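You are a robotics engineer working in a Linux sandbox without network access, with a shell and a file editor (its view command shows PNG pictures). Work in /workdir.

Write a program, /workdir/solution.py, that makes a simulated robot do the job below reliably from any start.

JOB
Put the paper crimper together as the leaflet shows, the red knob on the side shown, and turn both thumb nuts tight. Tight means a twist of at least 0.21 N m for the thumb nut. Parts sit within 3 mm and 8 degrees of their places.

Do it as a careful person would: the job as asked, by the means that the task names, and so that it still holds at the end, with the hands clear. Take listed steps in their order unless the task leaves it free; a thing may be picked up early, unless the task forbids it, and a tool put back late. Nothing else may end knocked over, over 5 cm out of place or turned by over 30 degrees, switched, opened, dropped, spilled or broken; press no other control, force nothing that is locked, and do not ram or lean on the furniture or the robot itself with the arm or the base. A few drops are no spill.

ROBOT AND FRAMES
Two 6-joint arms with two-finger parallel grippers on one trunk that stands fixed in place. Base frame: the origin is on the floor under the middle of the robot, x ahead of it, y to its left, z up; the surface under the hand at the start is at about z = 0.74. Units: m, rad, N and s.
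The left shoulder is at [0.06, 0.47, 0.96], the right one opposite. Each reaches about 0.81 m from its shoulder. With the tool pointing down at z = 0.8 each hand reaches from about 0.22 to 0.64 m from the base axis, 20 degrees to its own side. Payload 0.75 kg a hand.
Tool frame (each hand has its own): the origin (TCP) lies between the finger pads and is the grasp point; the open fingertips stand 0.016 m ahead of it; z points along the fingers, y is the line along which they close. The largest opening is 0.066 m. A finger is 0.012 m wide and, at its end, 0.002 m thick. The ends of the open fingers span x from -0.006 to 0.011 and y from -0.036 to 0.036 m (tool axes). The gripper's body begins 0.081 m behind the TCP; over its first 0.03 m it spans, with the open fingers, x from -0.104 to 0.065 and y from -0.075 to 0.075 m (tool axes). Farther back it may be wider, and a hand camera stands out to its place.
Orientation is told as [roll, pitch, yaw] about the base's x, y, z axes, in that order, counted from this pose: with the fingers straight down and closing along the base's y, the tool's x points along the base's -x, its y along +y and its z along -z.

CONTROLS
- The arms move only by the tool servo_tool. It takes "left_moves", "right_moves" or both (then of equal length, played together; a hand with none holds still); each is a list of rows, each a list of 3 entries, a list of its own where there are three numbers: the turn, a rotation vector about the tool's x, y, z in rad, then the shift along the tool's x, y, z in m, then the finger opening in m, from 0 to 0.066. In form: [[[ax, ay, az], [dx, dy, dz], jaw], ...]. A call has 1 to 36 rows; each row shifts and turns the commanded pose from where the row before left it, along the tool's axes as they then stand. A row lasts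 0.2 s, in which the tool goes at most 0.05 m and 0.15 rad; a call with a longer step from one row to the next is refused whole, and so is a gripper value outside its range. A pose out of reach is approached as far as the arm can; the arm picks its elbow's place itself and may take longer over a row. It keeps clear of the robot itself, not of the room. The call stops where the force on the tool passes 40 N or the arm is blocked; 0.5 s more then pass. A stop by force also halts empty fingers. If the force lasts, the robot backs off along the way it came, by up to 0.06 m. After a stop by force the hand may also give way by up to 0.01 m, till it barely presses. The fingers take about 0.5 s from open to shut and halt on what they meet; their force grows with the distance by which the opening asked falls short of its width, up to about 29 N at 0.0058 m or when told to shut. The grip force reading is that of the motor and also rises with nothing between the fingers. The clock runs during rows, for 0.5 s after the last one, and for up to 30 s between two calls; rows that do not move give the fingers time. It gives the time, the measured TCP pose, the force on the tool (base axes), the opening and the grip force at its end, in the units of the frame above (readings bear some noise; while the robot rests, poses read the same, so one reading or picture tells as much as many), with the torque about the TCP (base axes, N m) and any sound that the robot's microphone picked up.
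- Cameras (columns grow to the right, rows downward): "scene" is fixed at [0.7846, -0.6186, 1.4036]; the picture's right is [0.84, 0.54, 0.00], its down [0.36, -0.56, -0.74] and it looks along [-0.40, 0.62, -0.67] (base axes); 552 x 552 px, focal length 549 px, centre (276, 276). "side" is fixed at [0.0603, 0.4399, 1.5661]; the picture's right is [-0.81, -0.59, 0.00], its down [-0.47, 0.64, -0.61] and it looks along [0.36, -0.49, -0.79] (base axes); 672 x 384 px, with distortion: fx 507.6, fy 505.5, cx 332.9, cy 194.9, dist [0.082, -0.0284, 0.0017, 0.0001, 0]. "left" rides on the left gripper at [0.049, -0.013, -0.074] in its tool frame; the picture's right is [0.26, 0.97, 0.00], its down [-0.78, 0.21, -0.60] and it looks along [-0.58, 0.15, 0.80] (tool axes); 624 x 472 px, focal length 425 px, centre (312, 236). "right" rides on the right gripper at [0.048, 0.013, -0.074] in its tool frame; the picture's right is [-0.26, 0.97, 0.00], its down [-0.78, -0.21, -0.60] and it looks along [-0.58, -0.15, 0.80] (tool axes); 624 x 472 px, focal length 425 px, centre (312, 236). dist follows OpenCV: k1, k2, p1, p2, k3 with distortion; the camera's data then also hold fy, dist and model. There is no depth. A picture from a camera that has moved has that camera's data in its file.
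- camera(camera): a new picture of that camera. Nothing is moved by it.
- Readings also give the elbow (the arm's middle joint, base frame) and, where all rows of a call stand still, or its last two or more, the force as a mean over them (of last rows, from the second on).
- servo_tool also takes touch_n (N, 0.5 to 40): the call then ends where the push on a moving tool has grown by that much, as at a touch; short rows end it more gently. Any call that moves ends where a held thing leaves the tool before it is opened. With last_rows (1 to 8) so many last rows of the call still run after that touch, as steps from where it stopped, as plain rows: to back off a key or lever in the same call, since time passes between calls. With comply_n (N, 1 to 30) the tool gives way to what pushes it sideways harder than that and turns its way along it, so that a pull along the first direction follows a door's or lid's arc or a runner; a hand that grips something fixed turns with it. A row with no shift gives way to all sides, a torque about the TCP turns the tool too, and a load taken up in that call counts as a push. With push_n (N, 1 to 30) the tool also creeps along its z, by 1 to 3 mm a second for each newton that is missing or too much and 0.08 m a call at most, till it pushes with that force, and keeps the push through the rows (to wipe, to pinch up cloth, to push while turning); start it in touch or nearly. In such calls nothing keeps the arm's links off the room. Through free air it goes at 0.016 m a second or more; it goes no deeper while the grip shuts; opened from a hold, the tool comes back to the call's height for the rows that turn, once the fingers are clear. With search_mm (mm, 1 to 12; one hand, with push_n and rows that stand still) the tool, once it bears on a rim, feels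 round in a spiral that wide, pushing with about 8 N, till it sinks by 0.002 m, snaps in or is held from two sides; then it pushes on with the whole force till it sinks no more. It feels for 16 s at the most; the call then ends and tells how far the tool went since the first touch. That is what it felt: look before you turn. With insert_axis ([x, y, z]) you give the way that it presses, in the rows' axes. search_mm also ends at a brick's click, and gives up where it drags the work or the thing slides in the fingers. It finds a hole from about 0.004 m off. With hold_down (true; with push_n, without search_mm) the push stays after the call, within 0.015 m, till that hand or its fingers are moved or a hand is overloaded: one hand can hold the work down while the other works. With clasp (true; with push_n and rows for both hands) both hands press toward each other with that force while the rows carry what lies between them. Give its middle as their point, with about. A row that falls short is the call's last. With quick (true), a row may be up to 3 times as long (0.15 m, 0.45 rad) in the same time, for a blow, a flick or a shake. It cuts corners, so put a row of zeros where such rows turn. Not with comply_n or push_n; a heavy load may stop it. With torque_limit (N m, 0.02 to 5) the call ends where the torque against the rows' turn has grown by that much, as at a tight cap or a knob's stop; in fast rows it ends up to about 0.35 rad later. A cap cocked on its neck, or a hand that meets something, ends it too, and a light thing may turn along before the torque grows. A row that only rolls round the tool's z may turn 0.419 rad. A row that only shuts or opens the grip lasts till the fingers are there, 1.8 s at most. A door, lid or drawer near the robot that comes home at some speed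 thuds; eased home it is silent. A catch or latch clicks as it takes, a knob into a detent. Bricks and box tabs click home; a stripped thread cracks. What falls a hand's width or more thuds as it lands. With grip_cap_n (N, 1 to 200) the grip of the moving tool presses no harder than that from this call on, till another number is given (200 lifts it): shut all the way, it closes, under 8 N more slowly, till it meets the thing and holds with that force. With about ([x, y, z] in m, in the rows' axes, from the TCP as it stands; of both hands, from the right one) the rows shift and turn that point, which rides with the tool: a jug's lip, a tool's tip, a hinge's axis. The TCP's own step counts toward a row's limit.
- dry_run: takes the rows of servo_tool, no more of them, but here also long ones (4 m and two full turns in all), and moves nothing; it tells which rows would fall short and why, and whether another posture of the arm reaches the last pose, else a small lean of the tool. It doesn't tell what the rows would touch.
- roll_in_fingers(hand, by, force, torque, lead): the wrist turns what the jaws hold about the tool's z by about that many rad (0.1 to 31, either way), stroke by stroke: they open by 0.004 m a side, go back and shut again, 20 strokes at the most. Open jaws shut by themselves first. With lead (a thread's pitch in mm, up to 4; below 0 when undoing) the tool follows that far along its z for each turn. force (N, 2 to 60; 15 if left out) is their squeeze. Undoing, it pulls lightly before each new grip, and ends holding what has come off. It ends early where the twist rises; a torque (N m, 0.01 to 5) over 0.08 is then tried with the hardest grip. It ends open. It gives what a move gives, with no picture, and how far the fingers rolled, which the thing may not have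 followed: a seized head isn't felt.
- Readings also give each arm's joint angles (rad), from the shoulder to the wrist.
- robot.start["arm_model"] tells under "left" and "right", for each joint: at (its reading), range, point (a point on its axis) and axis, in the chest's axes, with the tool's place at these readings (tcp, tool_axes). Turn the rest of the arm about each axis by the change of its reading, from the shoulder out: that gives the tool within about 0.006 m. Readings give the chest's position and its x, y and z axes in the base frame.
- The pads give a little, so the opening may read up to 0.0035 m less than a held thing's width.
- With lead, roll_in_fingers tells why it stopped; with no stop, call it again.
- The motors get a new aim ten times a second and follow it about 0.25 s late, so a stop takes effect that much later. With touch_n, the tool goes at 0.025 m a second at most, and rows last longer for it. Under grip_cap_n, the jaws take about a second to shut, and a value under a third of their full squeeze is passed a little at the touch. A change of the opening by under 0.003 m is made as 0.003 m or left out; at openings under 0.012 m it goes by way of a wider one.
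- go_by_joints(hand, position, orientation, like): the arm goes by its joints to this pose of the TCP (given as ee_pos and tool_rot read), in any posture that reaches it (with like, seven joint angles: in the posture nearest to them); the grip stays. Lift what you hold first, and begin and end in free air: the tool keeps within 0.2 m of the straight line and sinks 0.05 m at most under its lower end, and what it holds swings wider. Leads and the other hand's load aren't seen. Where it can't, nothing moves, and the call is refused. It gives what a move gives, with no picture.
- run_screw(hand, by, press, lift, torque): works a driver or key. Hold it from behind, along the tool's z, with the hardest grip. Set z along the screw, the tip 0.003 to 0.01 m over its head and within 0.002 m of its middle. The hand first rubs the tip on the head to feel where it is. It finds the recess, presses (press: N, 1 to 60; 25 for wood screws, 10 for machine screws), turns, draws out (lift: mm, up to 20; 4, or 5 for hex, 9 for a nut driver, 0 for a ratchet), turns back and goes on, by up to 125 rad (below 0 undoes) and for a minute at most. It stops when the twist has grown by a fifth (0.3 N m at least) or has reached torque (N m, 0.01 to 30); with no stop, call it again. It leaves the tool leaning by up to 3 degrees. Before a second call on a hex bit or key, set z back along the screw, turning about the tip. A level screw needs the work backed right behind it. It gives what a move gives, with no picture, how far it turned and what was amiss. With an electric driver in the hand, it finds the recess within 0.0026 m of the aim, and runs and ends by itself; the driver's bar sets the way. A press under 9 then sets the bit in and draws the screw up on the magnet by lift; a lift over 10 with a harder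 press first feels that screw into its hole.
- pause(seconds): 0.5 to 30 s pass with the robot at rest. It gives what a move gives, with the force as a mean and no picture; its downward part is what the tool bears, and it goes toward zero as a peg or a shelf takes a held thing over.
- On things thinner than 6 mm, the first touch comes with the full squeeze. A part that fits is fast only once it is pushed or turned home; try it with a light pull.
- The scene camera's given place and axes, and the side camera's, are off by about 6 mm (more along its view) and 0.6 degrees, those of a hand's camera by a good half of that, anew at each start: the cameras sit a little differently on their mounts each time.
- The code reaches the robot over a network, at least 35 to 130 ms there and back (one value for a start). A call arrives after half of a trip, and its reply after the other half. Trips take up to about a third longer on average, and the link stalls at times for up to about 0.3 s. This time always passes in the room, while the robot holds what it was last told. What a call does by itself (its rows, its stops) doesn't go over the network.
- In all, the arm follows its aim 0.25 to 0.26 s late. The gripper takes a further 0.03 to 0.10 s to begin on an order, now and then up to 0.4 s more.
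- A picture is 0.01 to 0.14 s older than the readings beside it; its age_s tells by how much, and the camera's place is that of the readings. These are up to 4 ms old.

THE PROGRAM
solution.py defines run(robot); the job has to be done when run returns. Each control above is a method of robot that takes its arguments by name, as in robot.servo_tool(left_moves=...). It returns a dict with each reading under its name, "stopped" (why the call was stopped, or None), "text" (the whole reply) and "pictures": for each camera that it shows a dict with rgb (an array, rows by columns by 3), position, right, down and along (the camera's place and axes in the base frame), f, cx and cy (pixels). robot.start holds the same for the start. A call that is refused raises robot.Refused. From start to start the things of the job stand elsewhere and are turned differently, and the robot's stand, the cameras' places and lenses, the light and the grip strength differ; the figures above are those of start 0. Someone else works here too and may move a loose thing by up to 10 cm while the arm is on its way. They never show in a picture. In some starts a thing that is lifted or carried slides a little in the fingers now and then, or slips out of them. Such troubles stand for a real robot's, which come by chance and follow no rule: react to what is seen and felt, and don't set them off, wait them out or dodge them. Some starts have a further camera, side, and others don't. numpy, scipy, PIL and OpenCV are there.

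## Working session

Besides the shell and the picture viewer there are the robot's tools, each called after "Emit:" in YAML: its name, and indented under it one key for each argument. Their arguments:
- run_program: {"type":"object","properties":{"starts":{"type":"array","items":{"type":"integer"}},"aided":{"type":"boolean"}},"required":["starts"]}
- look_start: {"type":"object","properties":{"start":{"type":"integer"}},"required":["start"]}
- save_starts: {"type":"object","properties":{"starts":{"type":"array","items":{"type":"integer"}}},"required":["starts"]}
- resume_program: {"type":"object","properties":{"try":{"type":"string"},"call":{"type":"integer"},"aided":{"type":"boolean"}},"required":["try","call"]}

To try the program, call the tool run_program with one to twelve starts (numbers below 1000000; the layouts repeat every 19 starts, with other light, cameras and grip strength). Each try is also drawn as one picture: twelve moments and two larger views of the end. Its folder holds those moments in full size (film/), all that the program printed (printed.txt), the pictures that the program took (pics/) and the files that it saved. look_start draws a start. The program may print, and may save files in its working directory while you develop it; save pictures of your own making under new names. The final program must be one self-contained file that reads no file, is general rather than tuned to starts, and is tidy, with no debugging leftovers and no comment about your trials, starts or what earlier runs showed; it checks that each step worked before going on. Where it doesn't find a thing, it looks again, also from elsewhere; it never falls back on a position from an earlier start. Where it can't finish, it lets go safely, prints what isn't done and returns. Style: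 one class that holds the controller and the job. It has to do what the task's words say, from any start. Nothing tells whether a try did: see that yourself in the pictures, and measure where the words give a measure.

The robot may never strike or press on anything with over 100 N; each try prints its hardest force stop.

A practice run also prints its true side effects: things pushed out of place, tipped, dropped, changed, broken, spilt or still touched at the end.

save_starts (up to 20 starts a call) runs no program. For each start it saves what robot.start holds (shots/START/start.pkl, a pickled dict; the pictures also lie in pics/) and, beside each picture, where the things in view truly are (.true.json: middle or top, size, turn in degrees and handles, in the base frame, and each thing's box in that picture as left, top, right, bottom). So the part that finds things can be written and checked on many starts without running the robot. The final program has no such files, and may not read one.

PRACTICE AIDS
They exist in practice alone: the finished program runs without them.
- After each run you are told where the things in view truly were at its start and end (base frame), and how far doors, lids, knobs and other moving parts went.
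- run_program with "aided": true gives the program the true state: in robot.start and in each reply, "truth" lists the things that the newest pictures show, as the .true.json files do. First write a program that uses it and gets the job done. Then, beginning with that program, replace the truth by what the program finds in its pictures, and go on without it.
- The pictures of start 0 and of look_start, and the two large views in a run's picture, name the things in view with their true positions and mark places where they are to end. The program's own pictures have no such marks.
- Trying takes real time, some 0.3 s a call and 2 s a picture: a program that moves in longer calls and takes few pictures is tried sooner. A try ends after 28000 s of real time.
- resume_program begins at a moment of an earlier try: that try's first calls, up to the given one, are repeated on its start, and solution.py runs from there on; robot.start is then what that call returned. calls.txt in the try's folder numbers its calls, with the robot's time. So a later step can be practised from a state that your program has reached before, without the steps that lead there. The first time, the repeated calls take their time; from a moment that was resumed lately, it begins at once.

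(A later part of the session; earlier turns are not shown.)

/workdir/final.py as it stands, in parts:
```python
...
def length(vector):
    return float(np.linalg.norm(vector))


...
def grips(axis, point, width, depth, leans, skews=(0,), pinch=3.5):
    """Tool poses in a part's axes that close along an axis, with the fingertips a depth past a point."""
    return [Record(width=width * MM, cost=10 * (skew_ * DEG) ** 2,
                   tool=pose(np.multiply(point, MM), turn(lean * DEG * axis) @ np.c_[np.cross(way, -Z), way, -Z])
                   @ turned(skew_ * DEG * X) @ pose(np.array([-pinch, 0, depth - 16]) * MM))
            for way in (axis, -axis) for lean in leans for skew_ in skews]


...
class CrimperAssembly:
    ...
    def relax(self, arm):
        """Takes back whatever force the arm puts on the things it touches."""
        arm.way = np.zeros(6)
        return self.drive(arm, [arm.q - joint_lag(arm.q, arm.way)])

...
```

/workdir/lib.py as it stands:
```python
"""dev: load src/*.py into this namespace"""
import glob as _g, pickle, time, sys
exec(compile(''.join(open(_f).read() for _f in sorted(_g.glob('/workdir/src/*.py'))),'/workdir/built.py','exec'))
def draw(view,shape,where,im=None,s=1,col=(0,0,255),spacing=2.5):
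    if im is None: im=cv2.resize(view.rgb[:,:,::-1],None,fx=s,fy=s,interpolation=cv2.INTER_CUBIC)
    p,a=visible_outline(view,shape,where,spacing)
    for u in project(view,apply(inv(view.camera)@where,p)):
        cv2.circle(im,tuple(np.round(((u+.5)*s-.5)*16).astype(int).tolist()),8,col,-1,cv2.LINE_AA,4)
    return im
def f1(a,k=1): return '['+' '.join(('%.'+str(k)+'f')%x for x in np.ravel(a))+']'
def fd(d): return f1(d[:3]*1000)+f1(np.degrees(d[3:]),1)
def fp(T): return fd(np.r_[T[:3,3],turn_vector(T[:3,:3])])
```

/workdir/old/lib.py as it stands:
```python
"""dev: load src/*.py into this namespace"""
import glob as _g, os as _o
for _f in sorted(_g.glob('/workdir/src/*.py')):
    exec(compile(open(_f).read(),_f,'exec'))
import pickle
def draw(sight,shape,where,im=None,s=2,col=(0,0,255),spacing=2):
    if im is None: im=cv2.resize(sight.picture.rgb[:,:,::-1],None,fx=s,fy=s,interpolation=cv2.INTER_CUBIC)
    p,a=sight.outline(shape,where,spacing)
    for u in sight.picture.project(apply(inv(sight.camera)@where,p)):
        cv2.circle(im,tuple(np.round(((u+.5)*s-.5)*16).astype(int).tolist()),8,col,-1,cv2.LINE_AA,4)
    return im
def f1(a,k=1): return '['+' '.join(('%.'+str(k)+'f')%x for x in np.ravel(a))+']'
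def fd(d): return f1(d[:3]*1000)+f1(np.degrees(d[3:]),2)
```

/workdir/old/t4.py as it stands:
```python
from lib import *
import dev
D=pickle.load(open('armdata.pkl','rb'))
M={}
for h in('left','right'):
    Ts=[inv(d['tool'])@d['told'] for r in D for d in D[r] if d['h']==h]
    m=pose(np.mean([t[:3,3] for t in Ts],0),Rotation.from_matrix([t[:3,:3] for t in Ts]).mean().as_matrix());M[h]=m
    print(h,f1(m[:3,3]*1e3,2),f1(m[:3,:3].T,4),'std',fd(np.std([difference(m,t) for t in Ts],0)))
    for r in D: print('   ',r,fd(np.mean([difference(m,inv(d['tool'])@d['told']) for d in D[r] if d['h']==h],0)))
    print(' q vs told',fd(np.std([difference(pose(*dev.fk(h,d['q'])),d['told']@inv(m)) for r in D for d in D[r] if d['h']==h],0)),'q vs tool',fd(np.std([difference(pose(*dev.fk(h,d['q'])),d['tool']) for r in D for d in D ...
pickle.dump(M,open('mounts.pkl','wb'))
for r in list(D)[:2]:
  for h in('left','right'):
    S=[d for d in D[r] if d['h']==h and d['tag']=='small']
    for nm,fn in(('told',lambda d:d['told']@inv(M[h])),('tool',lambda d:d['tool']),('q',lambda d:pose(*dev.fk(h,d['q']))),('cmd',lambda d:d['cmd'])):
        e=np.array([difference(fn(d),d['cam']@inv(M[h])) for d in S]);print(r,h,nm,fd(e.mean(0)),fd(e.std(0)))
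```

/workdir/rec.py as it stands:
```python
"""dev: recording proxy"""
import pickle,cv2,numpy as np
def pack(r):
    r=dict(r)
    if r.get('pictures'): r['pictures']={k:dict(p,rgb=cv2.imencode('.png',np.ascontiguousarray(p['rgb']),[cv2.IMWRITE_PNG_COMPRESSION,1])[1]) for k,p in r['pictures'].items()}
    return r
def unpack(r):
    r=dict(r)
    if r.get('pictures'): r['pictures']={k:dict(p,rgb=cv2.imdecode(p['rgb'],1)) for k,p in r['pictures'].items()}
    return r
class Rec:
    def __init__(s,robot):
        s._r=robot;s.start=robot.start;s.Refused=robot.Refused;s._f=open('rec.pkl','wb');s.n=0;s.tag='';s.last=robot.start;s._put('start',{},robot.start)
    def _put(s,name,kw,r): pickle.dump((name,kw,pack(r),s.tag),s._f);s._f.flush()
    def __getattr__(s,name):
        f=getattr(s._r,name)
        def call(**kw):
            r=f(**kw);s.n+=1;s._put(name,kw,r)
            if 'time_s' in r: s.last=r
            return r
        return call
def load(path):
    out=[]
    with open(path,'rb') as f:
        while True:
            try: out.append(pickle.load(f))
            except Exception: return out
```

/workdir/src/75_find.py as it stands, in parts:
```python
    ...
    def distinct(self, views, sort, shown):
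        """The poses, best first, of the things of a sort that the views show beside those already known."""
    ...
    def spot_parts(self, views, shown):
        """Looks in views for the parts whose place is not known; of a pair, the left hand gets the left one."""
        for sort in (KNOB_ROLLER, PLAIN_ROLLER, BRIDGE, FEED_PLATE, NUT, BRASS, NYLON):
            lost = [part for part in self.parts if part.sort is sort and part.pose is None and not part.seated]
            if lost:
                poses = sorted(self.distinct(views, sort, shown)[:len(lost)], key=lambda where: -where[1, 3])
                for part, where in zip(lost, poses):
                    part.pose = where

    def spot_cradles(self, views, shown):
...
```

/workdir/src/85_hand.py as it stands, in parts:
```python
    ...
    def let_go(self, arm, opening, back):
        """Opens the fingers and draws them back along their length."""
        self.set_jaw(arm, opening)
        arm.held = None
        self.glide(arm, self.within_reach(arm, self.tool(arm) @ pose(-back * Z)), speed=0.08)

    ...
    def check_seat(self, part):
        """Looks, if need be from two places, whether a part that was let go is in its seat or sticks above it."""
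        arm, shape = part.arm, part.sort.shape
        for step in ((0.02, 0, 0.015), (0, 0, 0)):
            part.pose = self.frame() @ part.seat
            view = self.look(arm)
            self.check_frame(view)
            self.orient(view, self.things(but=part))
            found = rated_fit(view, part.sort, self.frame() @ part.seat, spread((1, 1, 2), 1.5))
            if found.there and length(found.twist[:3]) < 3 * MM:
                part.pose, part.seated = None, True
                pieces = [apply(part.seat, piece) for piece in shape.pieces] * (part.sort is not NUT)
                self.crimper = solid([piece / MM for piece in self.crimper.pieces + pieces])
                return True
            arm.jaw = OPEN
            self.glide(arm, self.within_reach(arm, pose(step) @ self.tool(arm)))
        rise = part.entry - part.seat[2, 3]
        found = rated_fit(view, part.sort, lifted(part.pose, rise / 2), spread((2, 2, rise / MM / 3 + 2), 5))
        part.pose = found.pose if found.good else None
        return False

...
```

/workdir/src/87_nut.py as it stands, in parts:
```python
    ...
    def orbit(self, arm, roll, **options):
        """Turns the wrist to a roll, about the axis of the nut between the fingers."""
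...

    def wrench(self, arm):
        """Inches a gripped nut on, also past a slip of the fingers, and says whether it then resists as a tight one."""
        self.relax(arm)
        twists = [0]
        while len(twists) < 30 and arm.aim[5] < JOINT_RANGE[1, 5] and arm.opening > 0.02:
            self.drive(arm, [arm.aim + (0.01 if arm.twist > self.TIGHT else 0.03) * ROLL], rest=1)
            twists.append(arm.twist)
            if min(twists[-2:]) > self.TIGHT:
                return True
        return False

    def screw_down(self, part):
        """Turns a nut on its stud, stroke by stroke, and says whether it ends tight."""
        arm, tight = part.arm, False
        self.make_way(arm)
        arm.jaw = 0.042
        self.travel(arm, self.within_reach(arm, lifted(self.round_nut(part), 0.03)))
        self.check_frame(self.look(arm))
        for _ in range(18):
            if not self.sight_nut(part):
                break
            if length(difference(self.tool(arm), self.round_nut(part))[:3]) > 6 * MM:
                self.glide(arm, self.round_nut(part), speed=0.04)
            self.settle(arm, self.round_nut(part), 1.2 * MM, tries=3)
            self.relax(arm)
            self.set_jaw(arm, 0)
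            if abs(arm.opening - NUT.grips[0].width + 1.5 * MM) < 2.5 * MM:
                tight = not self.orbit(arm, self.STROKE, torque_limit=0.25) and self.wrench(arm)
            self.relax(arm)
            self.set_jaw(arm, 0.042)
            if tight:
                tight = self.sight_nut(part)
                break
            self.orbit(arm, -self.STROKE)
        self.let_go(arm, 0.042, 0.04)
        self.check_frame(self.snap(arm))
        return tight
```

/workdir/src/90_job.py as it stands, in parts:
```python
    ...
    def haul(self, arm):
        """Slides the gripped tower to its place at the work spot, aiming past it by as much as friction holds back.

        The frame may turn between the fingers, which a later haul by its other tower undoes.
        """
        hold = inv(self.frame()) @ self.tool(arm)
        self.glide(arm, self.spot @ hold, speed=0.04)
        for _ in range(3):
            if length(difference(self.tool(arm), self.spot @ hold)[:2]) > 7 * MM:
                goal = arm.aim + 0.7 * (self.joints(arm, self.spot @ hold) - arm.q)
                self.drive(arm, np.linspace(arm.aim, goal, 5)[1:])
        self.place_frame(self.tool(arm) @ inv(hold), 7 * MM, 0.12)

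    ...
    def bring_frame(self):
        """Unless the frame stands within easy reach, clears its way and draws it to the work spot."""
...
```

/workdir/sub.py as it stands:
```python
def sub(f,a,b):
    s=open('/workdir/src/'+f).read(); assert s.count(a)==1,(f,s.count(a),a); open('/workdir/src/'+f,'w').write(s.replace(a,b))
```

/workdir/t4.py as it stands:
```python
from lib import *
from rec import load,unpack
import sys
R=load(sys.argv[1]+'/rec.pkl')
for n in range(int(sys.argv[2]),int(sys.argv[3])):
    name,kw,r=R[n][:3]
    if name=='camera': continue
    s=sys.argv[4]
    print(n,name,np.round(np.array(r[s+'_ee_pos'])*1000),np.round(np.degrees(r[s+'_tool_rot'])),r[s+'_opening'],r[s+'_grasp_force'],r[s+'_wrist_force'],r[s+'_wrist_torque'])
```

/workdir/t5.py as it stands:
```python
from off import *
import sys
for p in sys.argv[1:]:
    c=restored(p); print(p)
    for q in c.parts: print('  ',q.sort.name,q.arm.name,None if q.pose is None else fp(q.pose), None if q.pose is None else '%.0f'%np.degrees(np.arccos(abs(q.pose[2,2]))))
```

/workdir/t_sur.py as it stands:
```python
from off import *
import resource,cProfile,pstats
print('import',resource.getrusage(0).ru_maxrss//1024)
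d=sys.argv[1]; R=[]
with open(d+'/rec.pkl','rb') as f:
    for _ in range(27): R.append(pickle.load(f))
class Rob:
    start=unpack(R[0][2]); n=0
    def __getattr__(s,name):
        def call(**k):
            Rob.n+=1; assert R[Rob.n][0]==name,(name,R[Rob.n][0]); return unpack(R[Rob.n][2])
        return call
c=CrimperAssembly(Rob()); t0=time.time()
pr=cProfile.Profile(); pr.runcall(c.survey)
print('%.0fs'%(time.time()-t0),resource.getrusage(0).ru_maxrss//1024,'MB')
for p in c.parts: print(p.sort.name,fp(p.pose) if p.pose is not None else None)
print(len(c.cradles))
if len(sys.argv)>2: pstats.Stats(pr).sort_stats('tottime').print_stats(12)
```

```bash
cd /workdir && awk '$1>=552 && $1<=590' runs/047_start114/log.txt | cut -c1-150; ./py t4.py runs/047_start114 558 570 right; grep -h -A1 'check_seat \(plain\|nylon\)' runs/047_*/log.txt | grep fit | cut -c1-100; awk '$1>=186 && $1<=215' runs/047_start127/log.txt | cut -c1-150
```

```text
 552   944  sight_frame  -> m0.87 n184 [-0.1 -0.2 -0.1][0.0 0.0 0.1] 
 552   944 tighten thumb.l 0.1153 -> None [441.1 -15.8 -0.3]
 552   944 CHECKPOINT tighten
 552   944 >tighten thumb.r 0.1153
 554   949  travel l [240 420 1000] -> True [-0.3 1.4 -0.4][0.1 -0.0 -0.0]
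 556   956  travel r [454 -73 905] -> True [-2.3 0.9 -3.6][-0.2 0.1 0.1]
 557   956  sight_frame  -> m0.92 n242 [0.3 -0.2 0.2][0.0 -0.0 0.1] 
 558   956  sight_nut thumb.r -> True z 109.5 frame [440.8 -16.1 -0.2]
 559   958  glide r [454 -73 875] -> True [-1.8 -0.3 -4.8][-0.4 0.3 -0.0]
 562   960  settle r [454 -73 875] 0.0012 -> False [-1.3 -1.0 -1.3][-0.0 0.1 -0.3]
 564   963  set_jaw r 0 -> True 26.7
 565   967   !! stopped in row 11 (right hand): the held thing left the tool; the commanded pose is now the measured one ["right joints allow a turn a
 565   967  orbit r 2.0500 -> False jaw 0.0 T -0.02 z 131.0
 566   968  wrench r -> False 
 568   970  set_jaw r 0.0420 -> True 42.2
 569   972  orbit r -2.0500 -> True jaw 42.8 T -0.32 z 130.8
 570   972  sight_nut thumb.r -> False z 109.5 frame [440.8 -16.1 -0.2]
 571   974   set_jaw r 0.0420 -> True 42.2
 572   975   glide r [479 -96 920] -> True [5.8 -5.8 3.7][-0.6 -1.2 -0.6]
 572   975  let_go r 0.0420 0.0400 -> None 
 573   975  sight_frame  -> None 
 573   975  sight_frame  -> m0.79 n331 [7.2 0.8 -0.1][-0.0 -0.0 5.4] 
 575   977  travel r [467 -71 905] -> True [1.2 -0.1 0.1][-0.1 0.2 -0.1]
 576   977  sight_frame  -> m0.94 n220 [0.1 0.3 0.3][0.0 -0.0 0.0] 
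 577   977  sight_nut thumb.r -> True z 109.5 frame [447.8 -15.2 5.2]
 578   979  glide r [467 -71 875] -> True [0.8 -0.9 -1.8][-0.3 0.1 -0.1]
 578   979  settle r [467 -71 875] 0.0012 -> True [0.8 -0.9 -1.8][-0.3 0.1 -0.1]
 580   981  set_jaw r 0 -> True 27.1
 581   984   !! stopped in row 6 (right hand): the torque grew by the amount asked; the commanded pose is now the measured one ["right joints allow a 
 581   984  orbit r 2.0500 -> False jaw 25.4 T -0.12 z 126.5
 586   988  wrench r -> True 
 588   990  set_jaw r 0.0420 -> True 42.4
 589   990  sight_nut thumb.r -> True z 109.1 frame [448.1 -15.4 5.2]
 590   991   set_jaw r 0.0420 -> True 42.4
559 servo_tool [453. -68. 880.] [ -2.   0. 163.] 0.0422 0.0 [2.1, 2.1, 2.5] [-0.07, 0.16, 0.02]
560 servo_tool [452. -68. 874.] [ -1.   0. 162.] 0.0422 0.0 [-4.1, -4.3, 0.6] [0.15, -0.13, 0.01]
561 servo_tool [452. -67. 878.] [ -1.   0. 163.] 0.0422 0.1 [-9.5, -10.5, -1.3] [0.19, -0.08, -0.02]
562 servo_tool [452. -67. 877.] [ -1.   0. 163.] 0.0422 0.1 [3.2, 2.9, 2.5] [-0.16, 0.15, 0.0]
563 servo_tool [452. -68. 876.] [ -1.   0. 163.] 0.0422 0.0 [-3.5, -3.9, -1.5] [0.07, 0.0, -0.01]
564 servo_tool [453. -68. 876.] [ -1.   0. 163.] 0.0267 21.1 [-5.8, -5.0, -1.1] [0.17, -0.06, 0.03]
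565 servo_tool [468. -79. 880.] [-2. -1. 82.] 0.0 15.1 [-0.4, 0.1, 0.2] [0.04, -0.05, -0.02]
566 servo_tool [468. -79. 880.] [-2. -1. 82.] 0.0 15.1 [-0.3, -0.2, -0.5] [0.04, -0.01, -0.02]
567 servo_tool [468. -79. 880.] [-2. -1. 82.] 0.0 14.4 [0.0, 0.4, 0.7] [-0.02, -0.01, -0.04]
568 servo_tool [468. -79. 880.] [-2. -1. 82.] 0.0422 0.1 [0.1, -0.5, -0.6] [0.05, 0.0, 0.03]
569 servo_tool [477. -92. 880.] [ -0.   2. 159.] 0.0428 1.2 [7.3, -4.3, 0.2] [0.05, -0.09, -0.32]
 223   342     fit m0.89 n276 [-0.2 -0.1 0.5][-0.5 0.0 -0.1] f0.99 s0.74
 241   374     fit m0.86 n223 [0.3 0.7 -0.0][-0.0 0.4 0.1] f0.99 s0.79
 260   400     fit m0.76 n232 [0.7 -0.5 1.9][0.2 0.0 -0.6] f0.99 s0.86
 241   375     fit m0.74 n294 [-0.0 0.7 -2.8][1.4 0.0 0.2] f0.99 s0.75
 282   448     fit m0.83 n225 [-0.1 0.3 0.7][-0.3 0.5 0.4] f0.99 s0.82
 301   475     fit m0.69 n236 [0.2 -0.5 0.7][0.0 -0.2 -0.8] f0.99 s0.82
 247   389     fit m0.76 n290 [-0.1 -0.1 -0.5][0.5 -0.0 0.2] f0.99 s0.77
 267   422     fit m0.84 n223 [0.1 0.4 0.8][-0.9 0.5 0.5] f0.98 s0.81
 286   454     fit m0.85 n254 [0.5 0.7 2.1][0.2 0.1 -0.0] f0.99 s0.87
 213   341     fit m0.85 n270 [0.5 0.7 0.9][1.1 -0.2 -0.0] f0.99 s0.78
 232   368     fit m0.87 n234 [-0.3 0.6 2.0][-0.5 -0.4 -0.2] f0.99 s0.84
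 250   398     fit m0.88 n250 [0.2 0.4 2.3][0.3 -0.4 -0.4] f0.99 s0.86
 243   380     fit m0.79 n286 [0.9 1.0 -2.5][0.1 -0.0 0.3] f0.99 s0.77
 264   414     fit m0.68 n228 [0.0 0.8 0.7][0.3 0.1 0.0] f0.99 s0.81
 285   449     fit m0.87 n244 [0.2 -0.0 2.3][-0.1 0.3 0.4] f0.99 s0.85
 241   375     fit m0.70 n283 [-0.5 0.1 -0.4][0.3 -0.0 0.2] f0.99 s0.74
 265   411     fit m0.70 n208 [0.4 0.9 0.3][0.1 0.5 0.8] f0.99 s0.83
 285   439     fit m0.79 n228 [0.1 -0.5 -0.0][0.3 0.2 -0.2] f0.99 s0.80
 212   324     fit m0.80 n280 [0.1 0.7 -2.1][1.4 -0.0 0.3] f0.99 s0.76
 229   349     fit m0.87 n175 [0.3 0.1 0.2][-0.1 0.7 -0.0] f0.99 s0.79
 251   378     fit m0.81 n226 [0.1 -0.3 0.2][-0.5 0.4 -0.5] f0.99 s0.80
 186   293    glide l [436 45 894] -> True [0.1 1.2 -0.8][0.1 0.1 0.1]
 186   293   let_go l 0.0267 0.0697 -> None 
 187   293    sight_frame  -> m0.79 n326 [-1.2 0.7 -1.2][0.1 0.1 -0.1] 
 187   293   check_seat brass.l -> True 
 187   293     fit m0.83 n112 [-0.1 0.2 -0.2][-0.1 -0.0 0.5] f0.94 s0.37
 187   293  insert brass.l [0 0 0] -> True 
 187   293 install brass.l -> None [435.4 -13.3 2.1]
 187   293 CHECKPOINT install
 187   293 >install brass.r
 187   293  plan r brass.r   -> plan c-0.02 lean 1>0 at [415 -195 757] 
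 187   293  >take r brass.r  
 187   293    plan r brass.r   -> plan c-0.02 lean 1>0 at [415 -195 757] 
 188   298    travel l [240 420 1000] -> True [-0.0 1.3 0.0][-0.2 0.0 -0.2]
 190   302    travel r [418 -194 832] -> True [-1.6 0.2 -0.7][0.2 0.0 0.1]
 191   302    relocate brass.r  -> True [416.7 -196.3 757.6][-0.1 0.3 44.9]
 191   302    plan r brass.r   -> plan c-0.02 lean 0>0 at [417 -196 758] 
 191   302   hover r brass.r   -> plan c-0.02 lean 0>0 at [417 -196 758] 
 192   305    glide r [419 -194 789] -> True [-0.6 -0.2 -1.3][0.0 0.2 -0.3]
 193   305    relocate brass.r  -> True [416.7 -196.0 757.1][-0.8 -0.1 45.1]
 194   306    glide r [419 -193 772] -> True [1.2 0.5 0.1][0.4 -0.3 0.1]
 195   307    settle r [419 -193 772] 0.0012 -> True [0.3 -0.9 0.6][-0.0 -0.1 0.2]
 195   307   close_in r brass.r plan c-0.02 lean 0>0 at [417 -196 758] -> True 
 196   308   set_jaw r 0 -> True 19.7
 197   310    !! stopped in row 3 (right hand): the held thing left the tool; the commanded pose is now the measured one ["right joints allow a turn a
 197   310   glide r [419 -193 806] -> False [-0.4 -0.2 -0.8][-0.0 0.2 -0.1]
 198   310   inspect r  2.5000 -> False [4.0 0.0 13.7][0.0 180.0 0.0]
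 199   312    set_jaw r 0.0309 -> True 30.9
 200   313    glide r [420 -192 867] -> True [0.2 1.1 2.2][0.1 -0.0 0.2]
 200   313   let_go r 0.0309 0.0600 -> None 
 200   313  take r brass.r   -> None 
 200   313  plan r brass.r   -> plan c-0.02 lean 1>0 at [417 -196 757] 
 200   313  >take r brass.r  
 200   313    plan r brass.r   -> plan c-0.02 lean 1>0 at [417 -196 757] 
 202   316    travel r [419 -193 832] -> True [-0.1 -1.5 -1.2][-0.1 -0.3 0.2]
 203   316    relocate brass.r  -> True [414.5 -193.8 757.5][1.1 0.0 63.8]
 203   316    plan r brass.r   -> plan c0.01 lean 1>0 at [414 -194 758] 
 204   318    travel r [417 -192 832] -> True [-0.1 0.2 -0.0][0.2 0.2 0.2]
 205   318    relocate brass.r  -> True [414.7 -193.8 757.2][0.0 -0.2 63.7]
 205   318    plan r brass.r   -> plan c-0.01 lean 0>0 at [415 -194 757] 
 205   318   hover r brass.r   -> plan c-0.01 lean 0>0 at [415 -194 757] 
 206   321    glide r [416 -191 789] -> True [0.2 -0.1 0.0][0.0 -0.2 -0.1]
 207   321    relocate brass.r  -> True [414.8 -193.6 757.5][-0.4 1.0 -116.1]
 208   322    glide r [416 -191 772] -> True [0.3 0.3 0.2][0.2 -0.2 -0.1]
 208   322    settle r [416 -191 772] 0.0012 -> True [0.3 0.3 0.2][0.2 -0.2 -0.1]
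 208   322   close_in r brass.r plan c-0.01 lean 0>0 at [415 -194 757] -> True 
 209   323   set_jaw r 0 -> True 19.7
 210   324   glide r [416 -190 806] -> True [-0.5 -0.3 1.4][0.0 0.3 0.3]
 211   324   inspect r  2.5000 -> True [3.5 -0.2 14.1][179.6 0.1 0.2]
 211   324     fit m0.77 n348 [-0.3 0.2 -0.6][-0.4 0.1 -0.0] f0.85 s0.92
 211   324  take r brass.r   -> plan c-0.01 lean 0>0 at [415 -194 757] 
 211   324  >insert brass.r [0 0 0]
 212   330    travel r [441 -71 879] -> True [0.0 -0.5 0.1][0.2 0.0 -0.2]
 213   330    inspect r  1.2000 -> True [3.3 -0.3 14.8][179.9 0.9 -0.3]
 213   330      fit m0.74 n346 [-0.2 0.1 -0.8][0.4 -0.3 -0.6] f0.85 s0.92
 213   330    sight_frame  -> m0.84 n266 [0.3 -0.2 0.5][0.0 -0.0 0.1] 
 214   331    glide r [441 -71 872] -> True [-0.3 -1.0 1.9][0.0 -0.0 0.0]
 215   332    settle r [441 -71 871] 0.0008 -> True [0.7 -0.2 -0.9][-0.1 0.2 -0.1]
 215   332   line_up brass.r [0 0 0] -> True 
```

```bash
cd /workdir && for d in runs/0[2-4]*; do [ -f $d/log.txt ] && grep -H -B2 -A3 'left the tool' $d/log.txt | grep -v 'orbit\|sight_nut' | cut -c1-150 | sed 's/runs.//; s/.log.txt//' ; done 2>/dev/null | awk '/left the tool/{print p2; print p1; print; n=2; next} n>0{print; n--} {p2=p1; p1=$0}' | head -90
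```

```text
034_start3- 127   213  take l brass.l   -> plan c-0.01 lean 1>0 at [291 178 757] 
034_start3- 127   213  >insert brass.l [0 0 0]
034_start3: 128   216     !! stopped in row 8 (left hand): the held thing left the tool; the commanded pose is now the measured one ["lef
034_start3- 128   216    travel l [421 64 880] -> False [113.5 -101.2 -35.6][-0.6 -0.4 -57.0]
034_start3- 129   216    inspect l  1.2000 -> False [3.2 0.5 14.6][-0.1 -179.7 0.1]
034_start3- 555   947  settle r [435 -50 875] 0.0012 -> False [0.5 -0.8 -6.4][-0.7 0.7 -0.4]
034_start3- 557   949  set_jaw r 0 -> True 24.3
034_start3: 558   951   !! stopped in row 4 (right hand): the held thing left the tool; the commanded pose is now the measured one ["righ
034_start3- 588   982  wrench r -> False 
034_start3- 590   984  set_jaw r 0.0420 -> True 42.1
034_start3- 596   991  settle r [438 -50 875] 0.0012 -> False [-0.4 0.3 -6.1][-0.2 0.3 -0.1]
034_start3- 598   993  set_jaw r 0 -> True 25.9
034_start3: 599   994   !! stopped in row 2 (right hand): the held thing left the tool; the commanded pose is now the measured one ["righ
034_start3- 629  1025  wrench r -> False 
034_start3- 631  1027  set_jaw r 0.0420 -> True 41.8
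035_start1-  33    82   close_in l brass.l plan c0.21 lean 19>5 at [392 -61 758] -> True 
035_start1-  34    83   set_jaw l 0 -> True 21.1
035_start1:  35    85    !! stopped in row 3 (left hand): the held thing left the tool; the commanded pose is now the measured one ["left
035_start1-  35    85   glide l [396 -47 801] -> False [-0.1 0.2 -1.6][-0.2 -0.1 0.3]
035_start1-  36    85   inspect l  2.5000 -> False [9.8 0.0 16.0][-116.4 116.4 -20.5]
035_start5- 679  1043  settle r [445 -81 875] 0.0012 -> True [0.1 -0.6 -1.7][-0.1 -0.1 -0.7]
035_start5- 681  1045  set_jaw r 0 -> True 26.0
035_start5: 744  1108  !! stopped in row 1 (right hand): the held thing left the tool; the commanded pose is now the measured one ["right
035_start5- 745  1109  set_jaw r 0.0420 -> True 42.3
--
035_start5- 952  1363  settle l [425 50 876] 0.0012 -> False [-1.4 -0.2 -1.8][-0.1 -0.2 -0.2]
035_start5- 954  1365  set_jaw l 0 -> True 25.3
035_start5: 987  1398  !! stopped in row 2 (left hand): the held thing left the tool; the commanded pose is now the measured one ["left j
035_start5- 989  1400  set_jaw l 0.0420 -> True 41.6
035_start9- 755  1103  settle r [448 -76 875] 0.0012 -> True [0.8 0.1 -1.8][0.1 0.1 -0.6]
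035_start9- 755  1103  settle r [448 -76 875] 0.0012 -> True [0.8 0.1 -1.8][0.1 0.1 -0.6]
035_start9- 757  1105  set_jaw r 0 -> True 26.4
035_start9: 779  1127  !! stopped in row 2 (right hand): the held thing left the tool; the commanded pose is now the measured one ["right
035_start9- 781  1128  set_jaw r 0.0420 -> True 42.0
--
035_start9- 786  1134  settle r [445 -82 875] 0.0012 -> True [0.1 0.8 -0.1][-0.1 -0.1 0.1]
035_start9- 788  1136  set_jaw r 0 -> True 26.9
035_start9: 813  1161  !! stopped in row 2 (right hand): the held thing left the tool; the commanded pose is now the measured one ["right
035_start9- 815  1162  set_jaw r 0.0420 -> True 41.8
045_start23-  68   134  take l brass.l   -> plan c-0.02 lean 0>0 at [337 -10 757] 
045_start23-  68   134  take l brass.l   -> plan c-0.02 lean 0>0 at [337 -10 757] 
045_start23-  68   134  >put_down l
045_start23:  69   136    !! stopped in row 4 (left hand): the held thing left the tool; the commanded pose is now the measured one ["lef
045_start23-  69   136   travel l [327 133 794] -> False [-15.5 101.9 -27.6][0.2 -0.2 31.2]
045_start23-  69   136  put_down l -> None 
045_start31-  52   103   close_in l brass.l plan c-0.02 lean 1>0 at [357 46 758] -> True 
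045_start31-  53   104   set_jaw l 0 -> True 21.1
045_start31:  54   105    !! stopped in row 3 (left hand): the held thing left the tool; the commanded pose is now the measured one ["lef
045_start31-  54   105   glide l [367 39 805] -> False [0.8 1.0 -0.7][0.1 0.1 0.0]
045_start31-  55   105   inspect l  2.5000 -> False [12.7 0.0 11.9][127.3 -127.3 0.0]
046_start124-  85   150   close_in l brass.l plan c-0.01 lean 3>0 at [416 63 756] -> True 
046_start124-  86   151   set_jaw l 0 -> True 19.8
046_start124:  87   153    !! stopped in row 3 (left hand): the held thing left the tool; the commanded pose is now the measured one ["le
046_start124-  87   153   glide l [419 60 805] -> False [-0.9 0.3 -1.9][0.0 0.2 0.1]
046_start124-  88   153   inspect l  2.5000 -> False [4.1 0.0 14.0][0.0 180.0 0.0]
047_start114- 562   960  settle r [454 -73 875] 0.0012 -> False [-1.3 -1.0 -1.3][-0.0 0.1 -0.3]
047_start114- 564   963  set_jaw r 0 -> True 26.7
047_start114: 565   967   !! stopped in row 11 (right hand): the held thing left the tool; the commanded pose is now the measured one ["r
047_start114- 566   968  wrench r -> False 
047_start114- 568   970  set_jaw r 0.0420 -> True 42.2
047_start127- 195   307   close_in r brass.r plan c-0.02 lean 0>0 at [417 -196 758] -> True 
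047_start127- 196   308   set_jaw r 0 -> True 19.7
047_start127: 197   310    !! stopped in row 3 (right hand): the held thing left the tool; the commanded pose is now the measured one ["r
047_start127- 197   310   glide r [419 -193 806] -> False [-0.4 -0.2 -0.8][-0.0 0.2 -0.1]
047_start127- 198   310   inspect r  2.5000 -> False [4.0 0.0 13.7][0.0 180.0 0.0]
```

```bash
cd /workdir && grep 'CHECKPOINT\|sweep\|>shift\|>install\|study' runs/047_start118/log.txt | grep -v CHECKP | cut -c1-80 | tr '\n' ';'; echo; ./py t5.py runs/047_start118/state_26.pkl; for d in runs/047_* runs/046_* runs/040_*; do echo -n "$d: sweeps $(grep -c ' sweep ' $d/log.txt) shifts $(grep -c '>shift' $d/log.txt); "; ./py t5.py $d/state_26.pkl | grep None | tr '\n' ' '; echo; done
```

```text
  12    14 sweep l ->  ;  26    38 sweep r ->  ;  26    38 >shift brass.r;  44    92 >shift nylon.r;  64   121 >shift brass.l;  95   160 sweep r 0 ->  ; 109   179 sweep l 0 ->  ; 109   179 >shift nylon.r; 126   204 >install feed.l; 160   258 >install knob.r; 181   291 >install brass.l; 204   324 >install brass.r; 227   360 >install plain.r; 247   389 >install nylon.l; 267   422 >install nylon.r; 286   454 >install bridge.l; 306   484 >install thumb.l; 306   484  >shift thumb.l; 312   498  >shift thumb.l; 448   762 >install thumb.r; 448   762  >shift thumb.r; 600  1050  sweep l 0 ->  ;
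runs/047_start118/state_26.pkl
   feed plate left [459.6 383.4 760.4][0.1 -1.3 0.2] 1
   knob roller right [471.7 -185.5 778.2][2.1 0.1 1.6] 2
   brass block left [336.7 -9.4 758.0][2.2 -0.0 87.5] 2
   brass block right [271.5 -131.5 751.7][-13.6 -12.1 57.9] 17
   plain roller right [557.8 -186.5 775.6][-0.0 -0.4 179.9] 0
   nylon block left [337.5 222.1 756.9][-0.7 -1.2 2.6] 1
   nylon block right [271.6 77.1 752.9][-4.7 -34.8 32.5] 35
   bridge left [553.1 333.2 760.8][-0.1 -1.0 0.2] 1
   thumb nut left [393.1 -286.7 756.7][0.5 -0.1 3.9] 1
   thumb nut right None None
runs/047_start114: sweeps 2 shifts 4; 
runs/047_start116: sweeps 3 shifts 5; 
runs/047_start118: sweeps 5 shifts 7;    thumb nut right None None 
runs/047_start122: sweeps 2 shifts 4; 
runs/047_start123: sweeps 2 shifts 5; 
runs/047_start127: sweeps 2 shifts 4; 
runs/047_start132: sweeps 2 shifts 4; 
runs/046_start104: sweeps 3 shifts 3;    brass block right None None 
runs/046_start115: sweeps 2 shifts 3; 
runs/046_start120: sweeps 2 shifts 2; 
runs/046_start124: sweeps 2 shifts 5; 
runs/046_start31: sweeps 3 shifts 5; 
runs/046_start36: sweeps 2 shifts 3; 
runs/046_start98: sweeps 2 shifts 2; 
runs/040_start30: sweeps 2 shifts 3; 
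runs/040_start31: sweeps 2 shifts 5; 
runs/040_start33: sweeps 2 shifts 2; 
runs/040_start34: sweeps 2 shifts 3; 
runs/040_start35: sweeps 2 shifts 4; 
runs/040_start39: sweeps 2 shifts 3; 
runs/040_start48: sweeps 2 shifts 5; 
```

```bash
cd /workdir && cat > e.py <<'E'
from sub import sub
sub('87_nut.py','''                tight = not self.orbit(arm, self.STROKE, torque_limit=0.25) and self.wrench(arm)
            self.relax(arm)
''','''                tight = not self.orbit(arm, self.STROKE, torque_limit=0.25) and self.wrench(arm)
            if not self.on_nut(arm):
                break
            self.relax(arm)
''')
sub('87_nut.py','''        self.let_go(arm, 0.042, 0.04)
''','''        self.let_go(arm, arm.jaw, 0.04)
''')
sub('87_nut.py','''            if abs(arm.opening - NUT.grips[0].width + 1.5 * MM) < 2.5 * MM:
''','''            if self.on_nut(arm):
''')
sub('87_nut.py','''arm.aim[5] < JOINT_RANGE[1, 5] and arm.opening > 0.02:''','''arm.aim[5] < JOINT_RANGE[1, 5] and self.on_nut(arm):''')
sub('87_nut.py','''    def wrench(self, arm):''','''    def on_nut(self, arm):
        return abs(arm.opening - NUT.grips[0].width + 1.5 * MM) < 3.5 * MM

    def wrench(self, arm):''')
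sub('85_hand.py','length(found.twist[:3]) < 3 * MM','length(found.twist[:3]) < 4 * MM')
sub('90_job.py','''        for _ in range(3):
            self.bring_frame()
            part.tight''','''        for _ in range(5):
            self.bring_frame()
            part.tight''')
sub('75_find.py','''            lost = [part for part in self.parts if part.sort is sort and part.pose is None and not part.seated]
            if lost:
                poses = sorted(self.distinct(views, sort, shown)[:len(lost)], key=lambda where: -where[1, 3])
                for part, where in zip(lost, poses):
                    part.pose = where
''','''            loose = [part for part in self.parts if part.sort is sort and not part.seated]
            poses = [part.pose for part in loose if part.pose is not None]
            if len(poses) < len(loose):
                poses = (poses + self.distinct(views, sort, shown) + [None, None])[:len(loose)]
                for part, where in zip(loose, sorted(poses, key=lambda where: 0 if where is None else -where[1, 3])):
                    part.pose = where
''')
E
./py e.py; ./build dev; grep -h 'orbit . 2.05\|set_jaw . 0 ' runs/047_*/log.txt runs/040_*/log.txt | grep 'orbit' | awk '{print int($(NF-4))}' | sort -n | uniq -c | tr '\n' ';'; ./py t_sur.py runs/047_start118; sed -n 36,68p src/87_nut.py
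```

```text
1561 lines
      1 0;     66 24;    197 25;     43 26;      3 27;import 85
62s 390 MB
feed plate [459.6 383.4 760.4][0.1 -1.3 0.2]
knob roller [471.7 -185.5 778.2][2.1 0.1 1.6]
brass block [336.7 -9.4 758.0][2.2 -0.0 87.5]
brass block [271.5 -131.5 751.7][-13.6 -12.1 57.9]
plain roller [557.8 -186.5 775.6][-0.0 -0.4 179.9]
nylon block [337.5 222.1 756.9][-0.7 -1.2 2.6]
nylon block [271.6 77.1 752.9][-4.7 -34.8 32.5]
bridge [553.1 333.2 760.8][-0.1 -1.0 0.2]
thumb nut None
thumb nut [393.1 -286.7 756.7][0.5 -0.1 3.9]
4
        twists = [0]
        while len(twists) < 30 and arm.aim[5] < JOINT_RANGE[1, 5] and self.on_nut(arm):
            self.drive(arm, [arm.aim + (0.01 if arm.twist > self.TIGHT else 0.03) * ROLL], rest=1)
            twists.append(arm.twist)
            if min(twists[-2:]) > self.TIGHT:
                return True
        return False

    def screw_down(self, part):
        """Turns a nut on its stud, stroke by stroke, and says whether it ends tight."""
        arm, tight = part.arm, False
        self.make_way(arm)
        arm.jaw = 0.042
        self.travel(arm, self.within_reach(arm, lifted(self.round_nut(part), 0.03)))
        self.check_frame(self.look(arm))
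        for _ in range(18):
            if not self.sight_nut(part):
                break
            if length(difference(self.tool(arm), self.round_nut(part))[:3]) > 6 * MM:
                self.glide(arm, self.round_nut(part), speed=0.04)
            self.settle(arm, self.round_nut(part), 1.2 * MM, tries=3)
            self.relax(arm)
            self.set_jaw(arm, 0)
            if self.on_nut(arm):
                tight = not self.orbit(arm, self.STROKE, torque_limit=0.25) and self.wrench(arm)
            if not self.on_nut(arm):
                break
            self.relax(arm)
            self.set_jaw(arm, 0.042)
            if tight:
                tight = self.sight_nut(part)
                break
            self.orbit(arm, -self.STROKE)
```

```bash
cd /workdir && cat > e.py <<'E'
from sub import sub
sub('87_nut.py','''            if not self.on_nut(arm):
                break
            self.relax(arm)
''','''            self.relax(arm)
            if not self.on_nut(arm):
                break
''')
sub('87_nut.py','''        self.let_go(arm, arm.jaw, 0.04)
''','''        self.let_go(arm, arm.opening + 6 * MM, 0.04)
''')
E
./py e.py; ./build dev
```

```text
1561 lines
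```

Emit:
run_program:
  starts: [139,144,145,147,148,149,153]

```text
start 139: the program ran to its end; ended at 932 s after 572 calls; force stops 0; side effects: none; picture: runs/048_start139/film.png
truly, at the start (base frame, m): roller with red knob middle [0.519, -0.3, 0.777], turned -90.0 degrees; plain roller middle [0.604, -0.285, 0.777], turned -90.0 degrees; brass spacer block middle [0.332, -0.039, 0.758], turned -100.0 degrees; nylon pressure block middle [0.334, -0.118, 0.757], turned 180.0 degrees; brass spacer block middle [0.363, -0.282, 0.758], turned -43.0 degrees; nylon pressure block middle [0.349, 0.13, 0.757], turned -60.0 degrees; crimper bridge middle [0.6, 0.235, 0.761], turned -90.0 degrees; feed plate middle [0.505, 0.285, 0.762], turned -90.0 degrees; thumb nut middle [0.353, 0.347, 0.756], turned -125.0 degrees; thumb nut middle [0.385, -0.382, 0.756], turned -8.0 degrees; crimper frame middle [0.518, -0.025, 0.808], turned -90.0 degrees; crimper project board middle [0.5, -0.025, 0.759], turned -90.0 degrees
truly, at the end (base frame, m): roller with red knob middle [0.443, -0.031, 0.791], turned -90.0 degrees; plain roller middle [0.443, -0.017, 0.822], turned -90.0 degrees; brass spacer block middle [0.443, 0.041, 0.806], turned -90.0 degrees; nylon pressure block middle [0.444, -0.075, 0.836], turned 90.0 degrees; nylon pressure block middle [0.443, 0.041, 0.836], turned -90.0 degrees; crimper bridge middle [0.443, -0.016, 0.849], turned -90.0 degrees; feed plate middle [0.39, -0.018, 0.797], turned -90.0 degrees; thumb nut middle [0.426, 0.041, 0.861], turned 165.0 degrees; thumb nut middle [0.461, -0.075, 0.861], turned -65.0 degrees
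The crimper is put together and both nuts are tight.

start 144: the program ran to its end; ended at 952 s after 541 calls; force stops 0; side effects: none; picture: runs/048_start144/film.png
truly, at the start (base frame, m): roller with red knob middle [0.469, -0.25, 0.777], turned -90.0 degrees; plain roller middle [0.554, -0.235, 0.777], turned -90.0 degrees; brass spacer block middle [0.306, -0.237, 0.758], turned -177.0 degrees; nylon pressure block middle [0.357, 0.067, 0.757], turned 108.0 degrees; brass spacer block middle [0.291, -0.12, 0.758], turned 154.0 degrees; nylon pressure block middle [0.299, 0.098, 0.757], turned 149.0 degrees; crimper bridge middle [0.55, 0.285, 0.761], turned -90.0 degrees; feed plate middle [0.455, 0.335, 0.762], turned -90.0 degrees; thumb nut middle [0.306, 0.402, 0.756], turned 130.0 degrees; thumb nut middle [0.364, -0.335, 0.756], turned 86.0 degrees; crimper frame middle [0.468, 0.025, 0.808], turned -90.0 degrees; crimper project board middle [0.45, 0.025, 0.759], turned -90.0 degrees
truly, at the end (base frame, m): roller with red knob middle [0.434, -0.034, 0.791], turned -90.0 degrees; plain roller middle [0.434, -0.02, 0.822], turned -90.0 degrees; brass spacer block middle [0.434, -0.077, 0.806], turned 90.0 degrees; nylon pressure block middle [0.434, -0.077, 0.836], turned -90.0 degrees; brass spacer block middle [0.434, 0.039, 0.806], turned -90.0 degrees; nylon pressure block middle [0.434, 0.038, 0.836], turned -90.0 degrees; crimper bridge middle [0.434, -0.018, 0.849], turned 90.0 degrees; feed plate middle [0.38, -0.02, 0.797], turned -90.0 degrees; thumb nut middle [0.417, 0.039, 0.861], turned 22.0 degrees; thumb nut middle [0.451, -0.077, 0.861], turned 42.0 degrees
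The crimper is put together and both nuts are tight.

start 145: the program ran to its end; ended at 1012 s after 587 calls; force stops 0; side effects: none; picture: runs/048_start145/film.png
truly, at the start (base frame, m): roller with red knob middle [0.536, -0.296, 0.767], turned -2.0 degrees; plain roller middle [0.554, -0.185, 0.777], turned -90.0 degrees; brass spacer block middle [0.352, 0.044, 0.758], turned -38.0 degrees; nylon pressure block middle [0.393, 0.314, 0.757], turned 134.0 degrees; brass spacer block middle [0.312, -0.059, 0.758], turned 119.0 degrees; nylon pressure block middle [0.37, 0.13, 0.757], turned -2.0 degrees; crimper bridge middle [0.55, 0.335, 0.761], turned -90.0 degrees; feed plate middle [0.455, 0.385, 0.762], turned -90.0 degrees; thumb nut middle [0.297, 0.344, 0.756], turned 138.0 degrees; thumb nut middle [0.331, -0.242, 0.756], turned 29.0 degrees; crimper frame middle [0.467, 0.075, 0.808], turned -90.0 degrees; crimper project board middle [0.45, 0.075, 0.759], turned -90.0 degrees
truly, at the end (base frame, m): roller with red knob middle [0.419, -0.008, 0.791], turned -90.0 degrees; plain roller middle [0.419, 0.007, 0.822], turned -90.0 degrees; brass spacer block middle [0.419, 0.065, 0.806], turned 90.0 degrees; nylon pressure block middle [0.419, 0.065, 0.836], turned 90.0 degrees; brass spacer block middle [0.419, -0.051, 0.806], turned 90.0 degrees; nylon pressure block middle [0.419, -0.051, 0.836], turned -90.0 degrees; crimper bridge middle [0.419, 0.008, 0.849], turned -90.0 degrees; feed plate middle [0.365, 0.007, 0.797], turned -90.0 degrees; thumb nut middle [0.401, 0.065, 0.861], turned 69.0 degrees; thumb nut middle [0.436, -0.051, 0.861], turned 11.0 degrees
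The crimper is put together and both nuts are tight.

start 147: the program ran to its end; ended at 898 s after 542 calls; force stops 0; side effects: none; picture: runs/048_start147/film.png
truly, at the start (base frame, m): roller with red knob middle [0.519, -0.25, 0.777], turned -90.0 degrees; plain roller middle [0.604, -0.235, 0.777], turned -90.0 degrees; brass spacer block middle [0.362, 0.069, 0.758], turned -134.0 degrees; nylon pressure block middle [0.461, 0.257, 0.757], turned 144.0 degrees; brass spacer block middle [0.333, -0.231, 0.758], turned 36.0 degrees; nylon pressure block middle [0.411, 0.035, 0.757], turned -45.0 degrees; crimper bridge middle [0.6, 0.285, 0.761], turned -90.0 degrees; feed plate middle [0.505, 0.335, 0.762], turned -90.0 degrees; thumb nut middle [0.351, 0.334, 0.756], turned 69.0 degrees; thumb nut middle [0.43, -0.303, 0.756], turned -95.0 degrees; crimper frame middle [0.518, 0.025, 0.808], turned -90.0 degrees; crimper project board middle [0.5, 0.025, 0.759], turned -90.0 degrees
truly, at the end (base frame, m): roller with red knob middle [0.435, -0.024, 0.791], turned -92.0 degrees; plain roller middle [0.435, -0.009, 0.822], turned -92.0 degrees; brass spacer block middle [0.437, 0.049, 0.806], turned -92.0 degrees; nylon pressure block middle [0.437, 0.049, 0.836], turned 88.0 degrees; brass spacer block middle [0.433, -0.067, 0.806], turned -92.0 degrees; nylon pressure block middle [0.432, -0.068, 0.836], turned -92.0 degrees; crimper bridge middle [0.434, -0.009, 0.849], turned -93.0 degrees; feed plate middle [0.381, -0.007, 0.797], turned -93.0 degrees; thumb nut middle [0.42, 0.049, 0.861], turned -13.0 degrees; thumb nut middle [0.45, -0.068, 0.861], turned -110.0 degrees
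The crimper is put together and both nuts are tight.

start 148: the program ran to its end; ended at 1011 s after 614 calls; force stops 0; side effects: none; picture: runs/048_start148/film.png
truly, at the start (base frame, m): roller with red knob middle [0.469, -0.3, 0.777], turned -90.0 degrees; plain roller middle [0.554, -0.285, 0.777], turned -90.0 degrees; brass spacer block middle [0.37, 0.047, 0.758], turned 152.0 degrees; nylon pressure block middle [0.349, -0.028, 0.757], turned -121.0 degrees; brass spacer block middle [0.433, -0.161, 0.758], turned -141.0 degrees; nylon pressure block middle [0.408, 0.31, 0.757], turned 178.0 degrees; crimper bridge middle [0.55, 0.235, 0.761], turned -90.0 degrees; feed plate middle [0.455, 0.285, 0.762], turned -90.0 degrees; thumb nut middle [0.291, 0.328, 0.756], turned -149.0 degrees; thumb nut middle [0.341, -0.308, 0.756], turned -54.0 degrees; crimper frame middle [0.468, -0.025, 0.808], turned -90.0 degrees; crimper project board middle [0.45, -0.025, 0.759], turned -90.0 degrees
truly, at the end (base frame, m): roller with red knob middle [0.431, -0.029, 0.791], turned -89.0 degrees; plain roller middle [0.432, -0.015, 0.822], turned -89.0 degrees; brass spacer block middle [0.431, 0.044, 0.806], turned -89.0 degrees; nylon pressure block middle [0.433, -0.073, 0.836], turned -89.0 degrees; nylon pressure block middle [0.431, 0.043, 0.836], turned -89.0 degrees; crimper bridge middle [0.431, -0.015, 0.849], turned 92.0 degrees; feed plate middle [0.378, -0.015, 0.797], turned -89.0 degrees; thumb nut middle [0.414, 0.043, 0.861], turned 155.0 degrees; thumb nut middle [0.449, -0.072, 0.861], turned 167.0 degrees
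The crimper is put together and both nuts are tight.

start 149: the program ran to its end; ended at 1020 s after 637 calls; force stops 0; side effects: none; picture: runs/048_start149/film.png
truly, at the start (base frame, m): roller with red knob middle [0.469, -0.2, 0.777], turned -90.0 degrees; plain roller middle [0.554, -0.185, 0.777], turned -90.0 degrees; brass spacer block middle [0.423, -0.035, 0.758], turned 136.0 degrees; nylon pressure block middle [0.439, 0.289, 0.757], turned -12.0 degrees; brass spacer block middle [0.333, -0.048, 0.758], turned 135.0 degrees; nylon pressure block middle [0.357, 0.047, 0.757], turned -154.0 degrees; crimper bridge middle [0.55, 0.335, 0.761], turned -90.0 degrees; feed plate middle [0.455, 0.385, 0.762], turned -90.0 degrees; thumb nut middle [0.332, 0.427, 0.756], turned 61.0 degrees; thumb nut middle [0.312, -0.245, 0.756], turned -18.0 degrees; crimper frame middle [0.468, 0.075, 0.808], turned -90.0 degrees; crimper project board middle [0.45, 0.075, 0.759], turned -90.0 degrees; crimper leaflet middle [0.76, -0.055, 0.873], turned -86.0 degrees
truly, at the end (base frame, m): roller with red knob middle [0.42, -0.011, 0.791], turned -90.0 degrees; plain roller middle [0.42, 0.003, 0.822], turned -90.0 degrees; brass spacer block middle [0.42, 0.062, 0.806], turned -90.0 degrees; nylon pressure block middle [0.42, 0.061, 0.836], turned 90.0 degrees; brass spacer block middle [0.42, -0.055, 0.806], turned 90.0 degrees; nylon pressure block middle [0.42, -0.055, 0.836], turned -90.0 degrees; crimper bridge middle [0.419, 0.002, 0.849], turned -90.0 degrees; feed plate middle [0.366, 0.002, 0.797], turned -90.0 degrees; thumb nut middle [0.403, 0.061, 0.861], turned -73.0 degrees; thumb nut middle [0.437, -0.055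, 0.861], turned -65.0 degrees
The crimper is put together and both nuts are tight.

start 153: the program ran to its end; ended at 1102 s after 633 calls; force stops 0; side effects: none; picture: runs/048_start153/film.png
truly, at the start (base frame, m): roller with red knob middle [0.472, -0.322, 0.767], turned 153.0 degrees; plain roller middle [0.654, -0.285, 0.777], turned -90.0 degrees; brass spacer block middle [0.387, -0.065, 0.758], turned -99.0 degrees; nylon pressure block middle [0.4, -0.11, 0.757], turned -36.0 degrees; brass spacer block middle [0.557, -0.132, 0.758], turned 15.0 degrees; nylon pressure block middle [0.495, 0.215, 0.757], turned -131.0 degrees; crimper bridge middle [0.65, 0.235, 0.761], turned -90.0 degrees; feed plate middle [0.555, 0.285, 0.762], turned -90.0 degrees; thumb nut middle [0.398, 0.347, 0.756], turned -178.0 degrees; thumb nut middle [0.459, -0.414, 0.756], turned -117.0 degrees; crimper frame middle [0.568, -0.025, 0.808], turned -90.0 degrees; crimper project board middle [0.55, -0.025, 0.759], turned -90.0 degrees
truly, at the end (base frame, m): roller with red knob middle [0.443, -0.038, 0.791], turned -95.0 degrees; plain roller middle [0.446, -0.024, 0.822], turned -95.0 degrees; brass spacer block middle [0.45, 0.035, 0.806], turned 85.0 degrees; nylon pressure block middle [0.44, -0.081, 0.836], turned -95.0 degrees; brass spacer block middle [0.44, -0.081, 0.806], turned -95.0 degrees; nylon pressure block middle [0.451, 0.034, 0.836], turned -95.0 degrees; crimper bridge middle [0.445, -0.024, 0.849], turned -95.0 degrees; feed plate middle [0.392, -0.019, 0.797], turned -95.0 degrees; thumb nut middle [0.434, 0.036, 0.861], turned 114.0 degrees; thumb nut middle [0.457, -0.083, 0.861], turned -90.0 degrees
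The crimper is put together and both nuts are tight.
```

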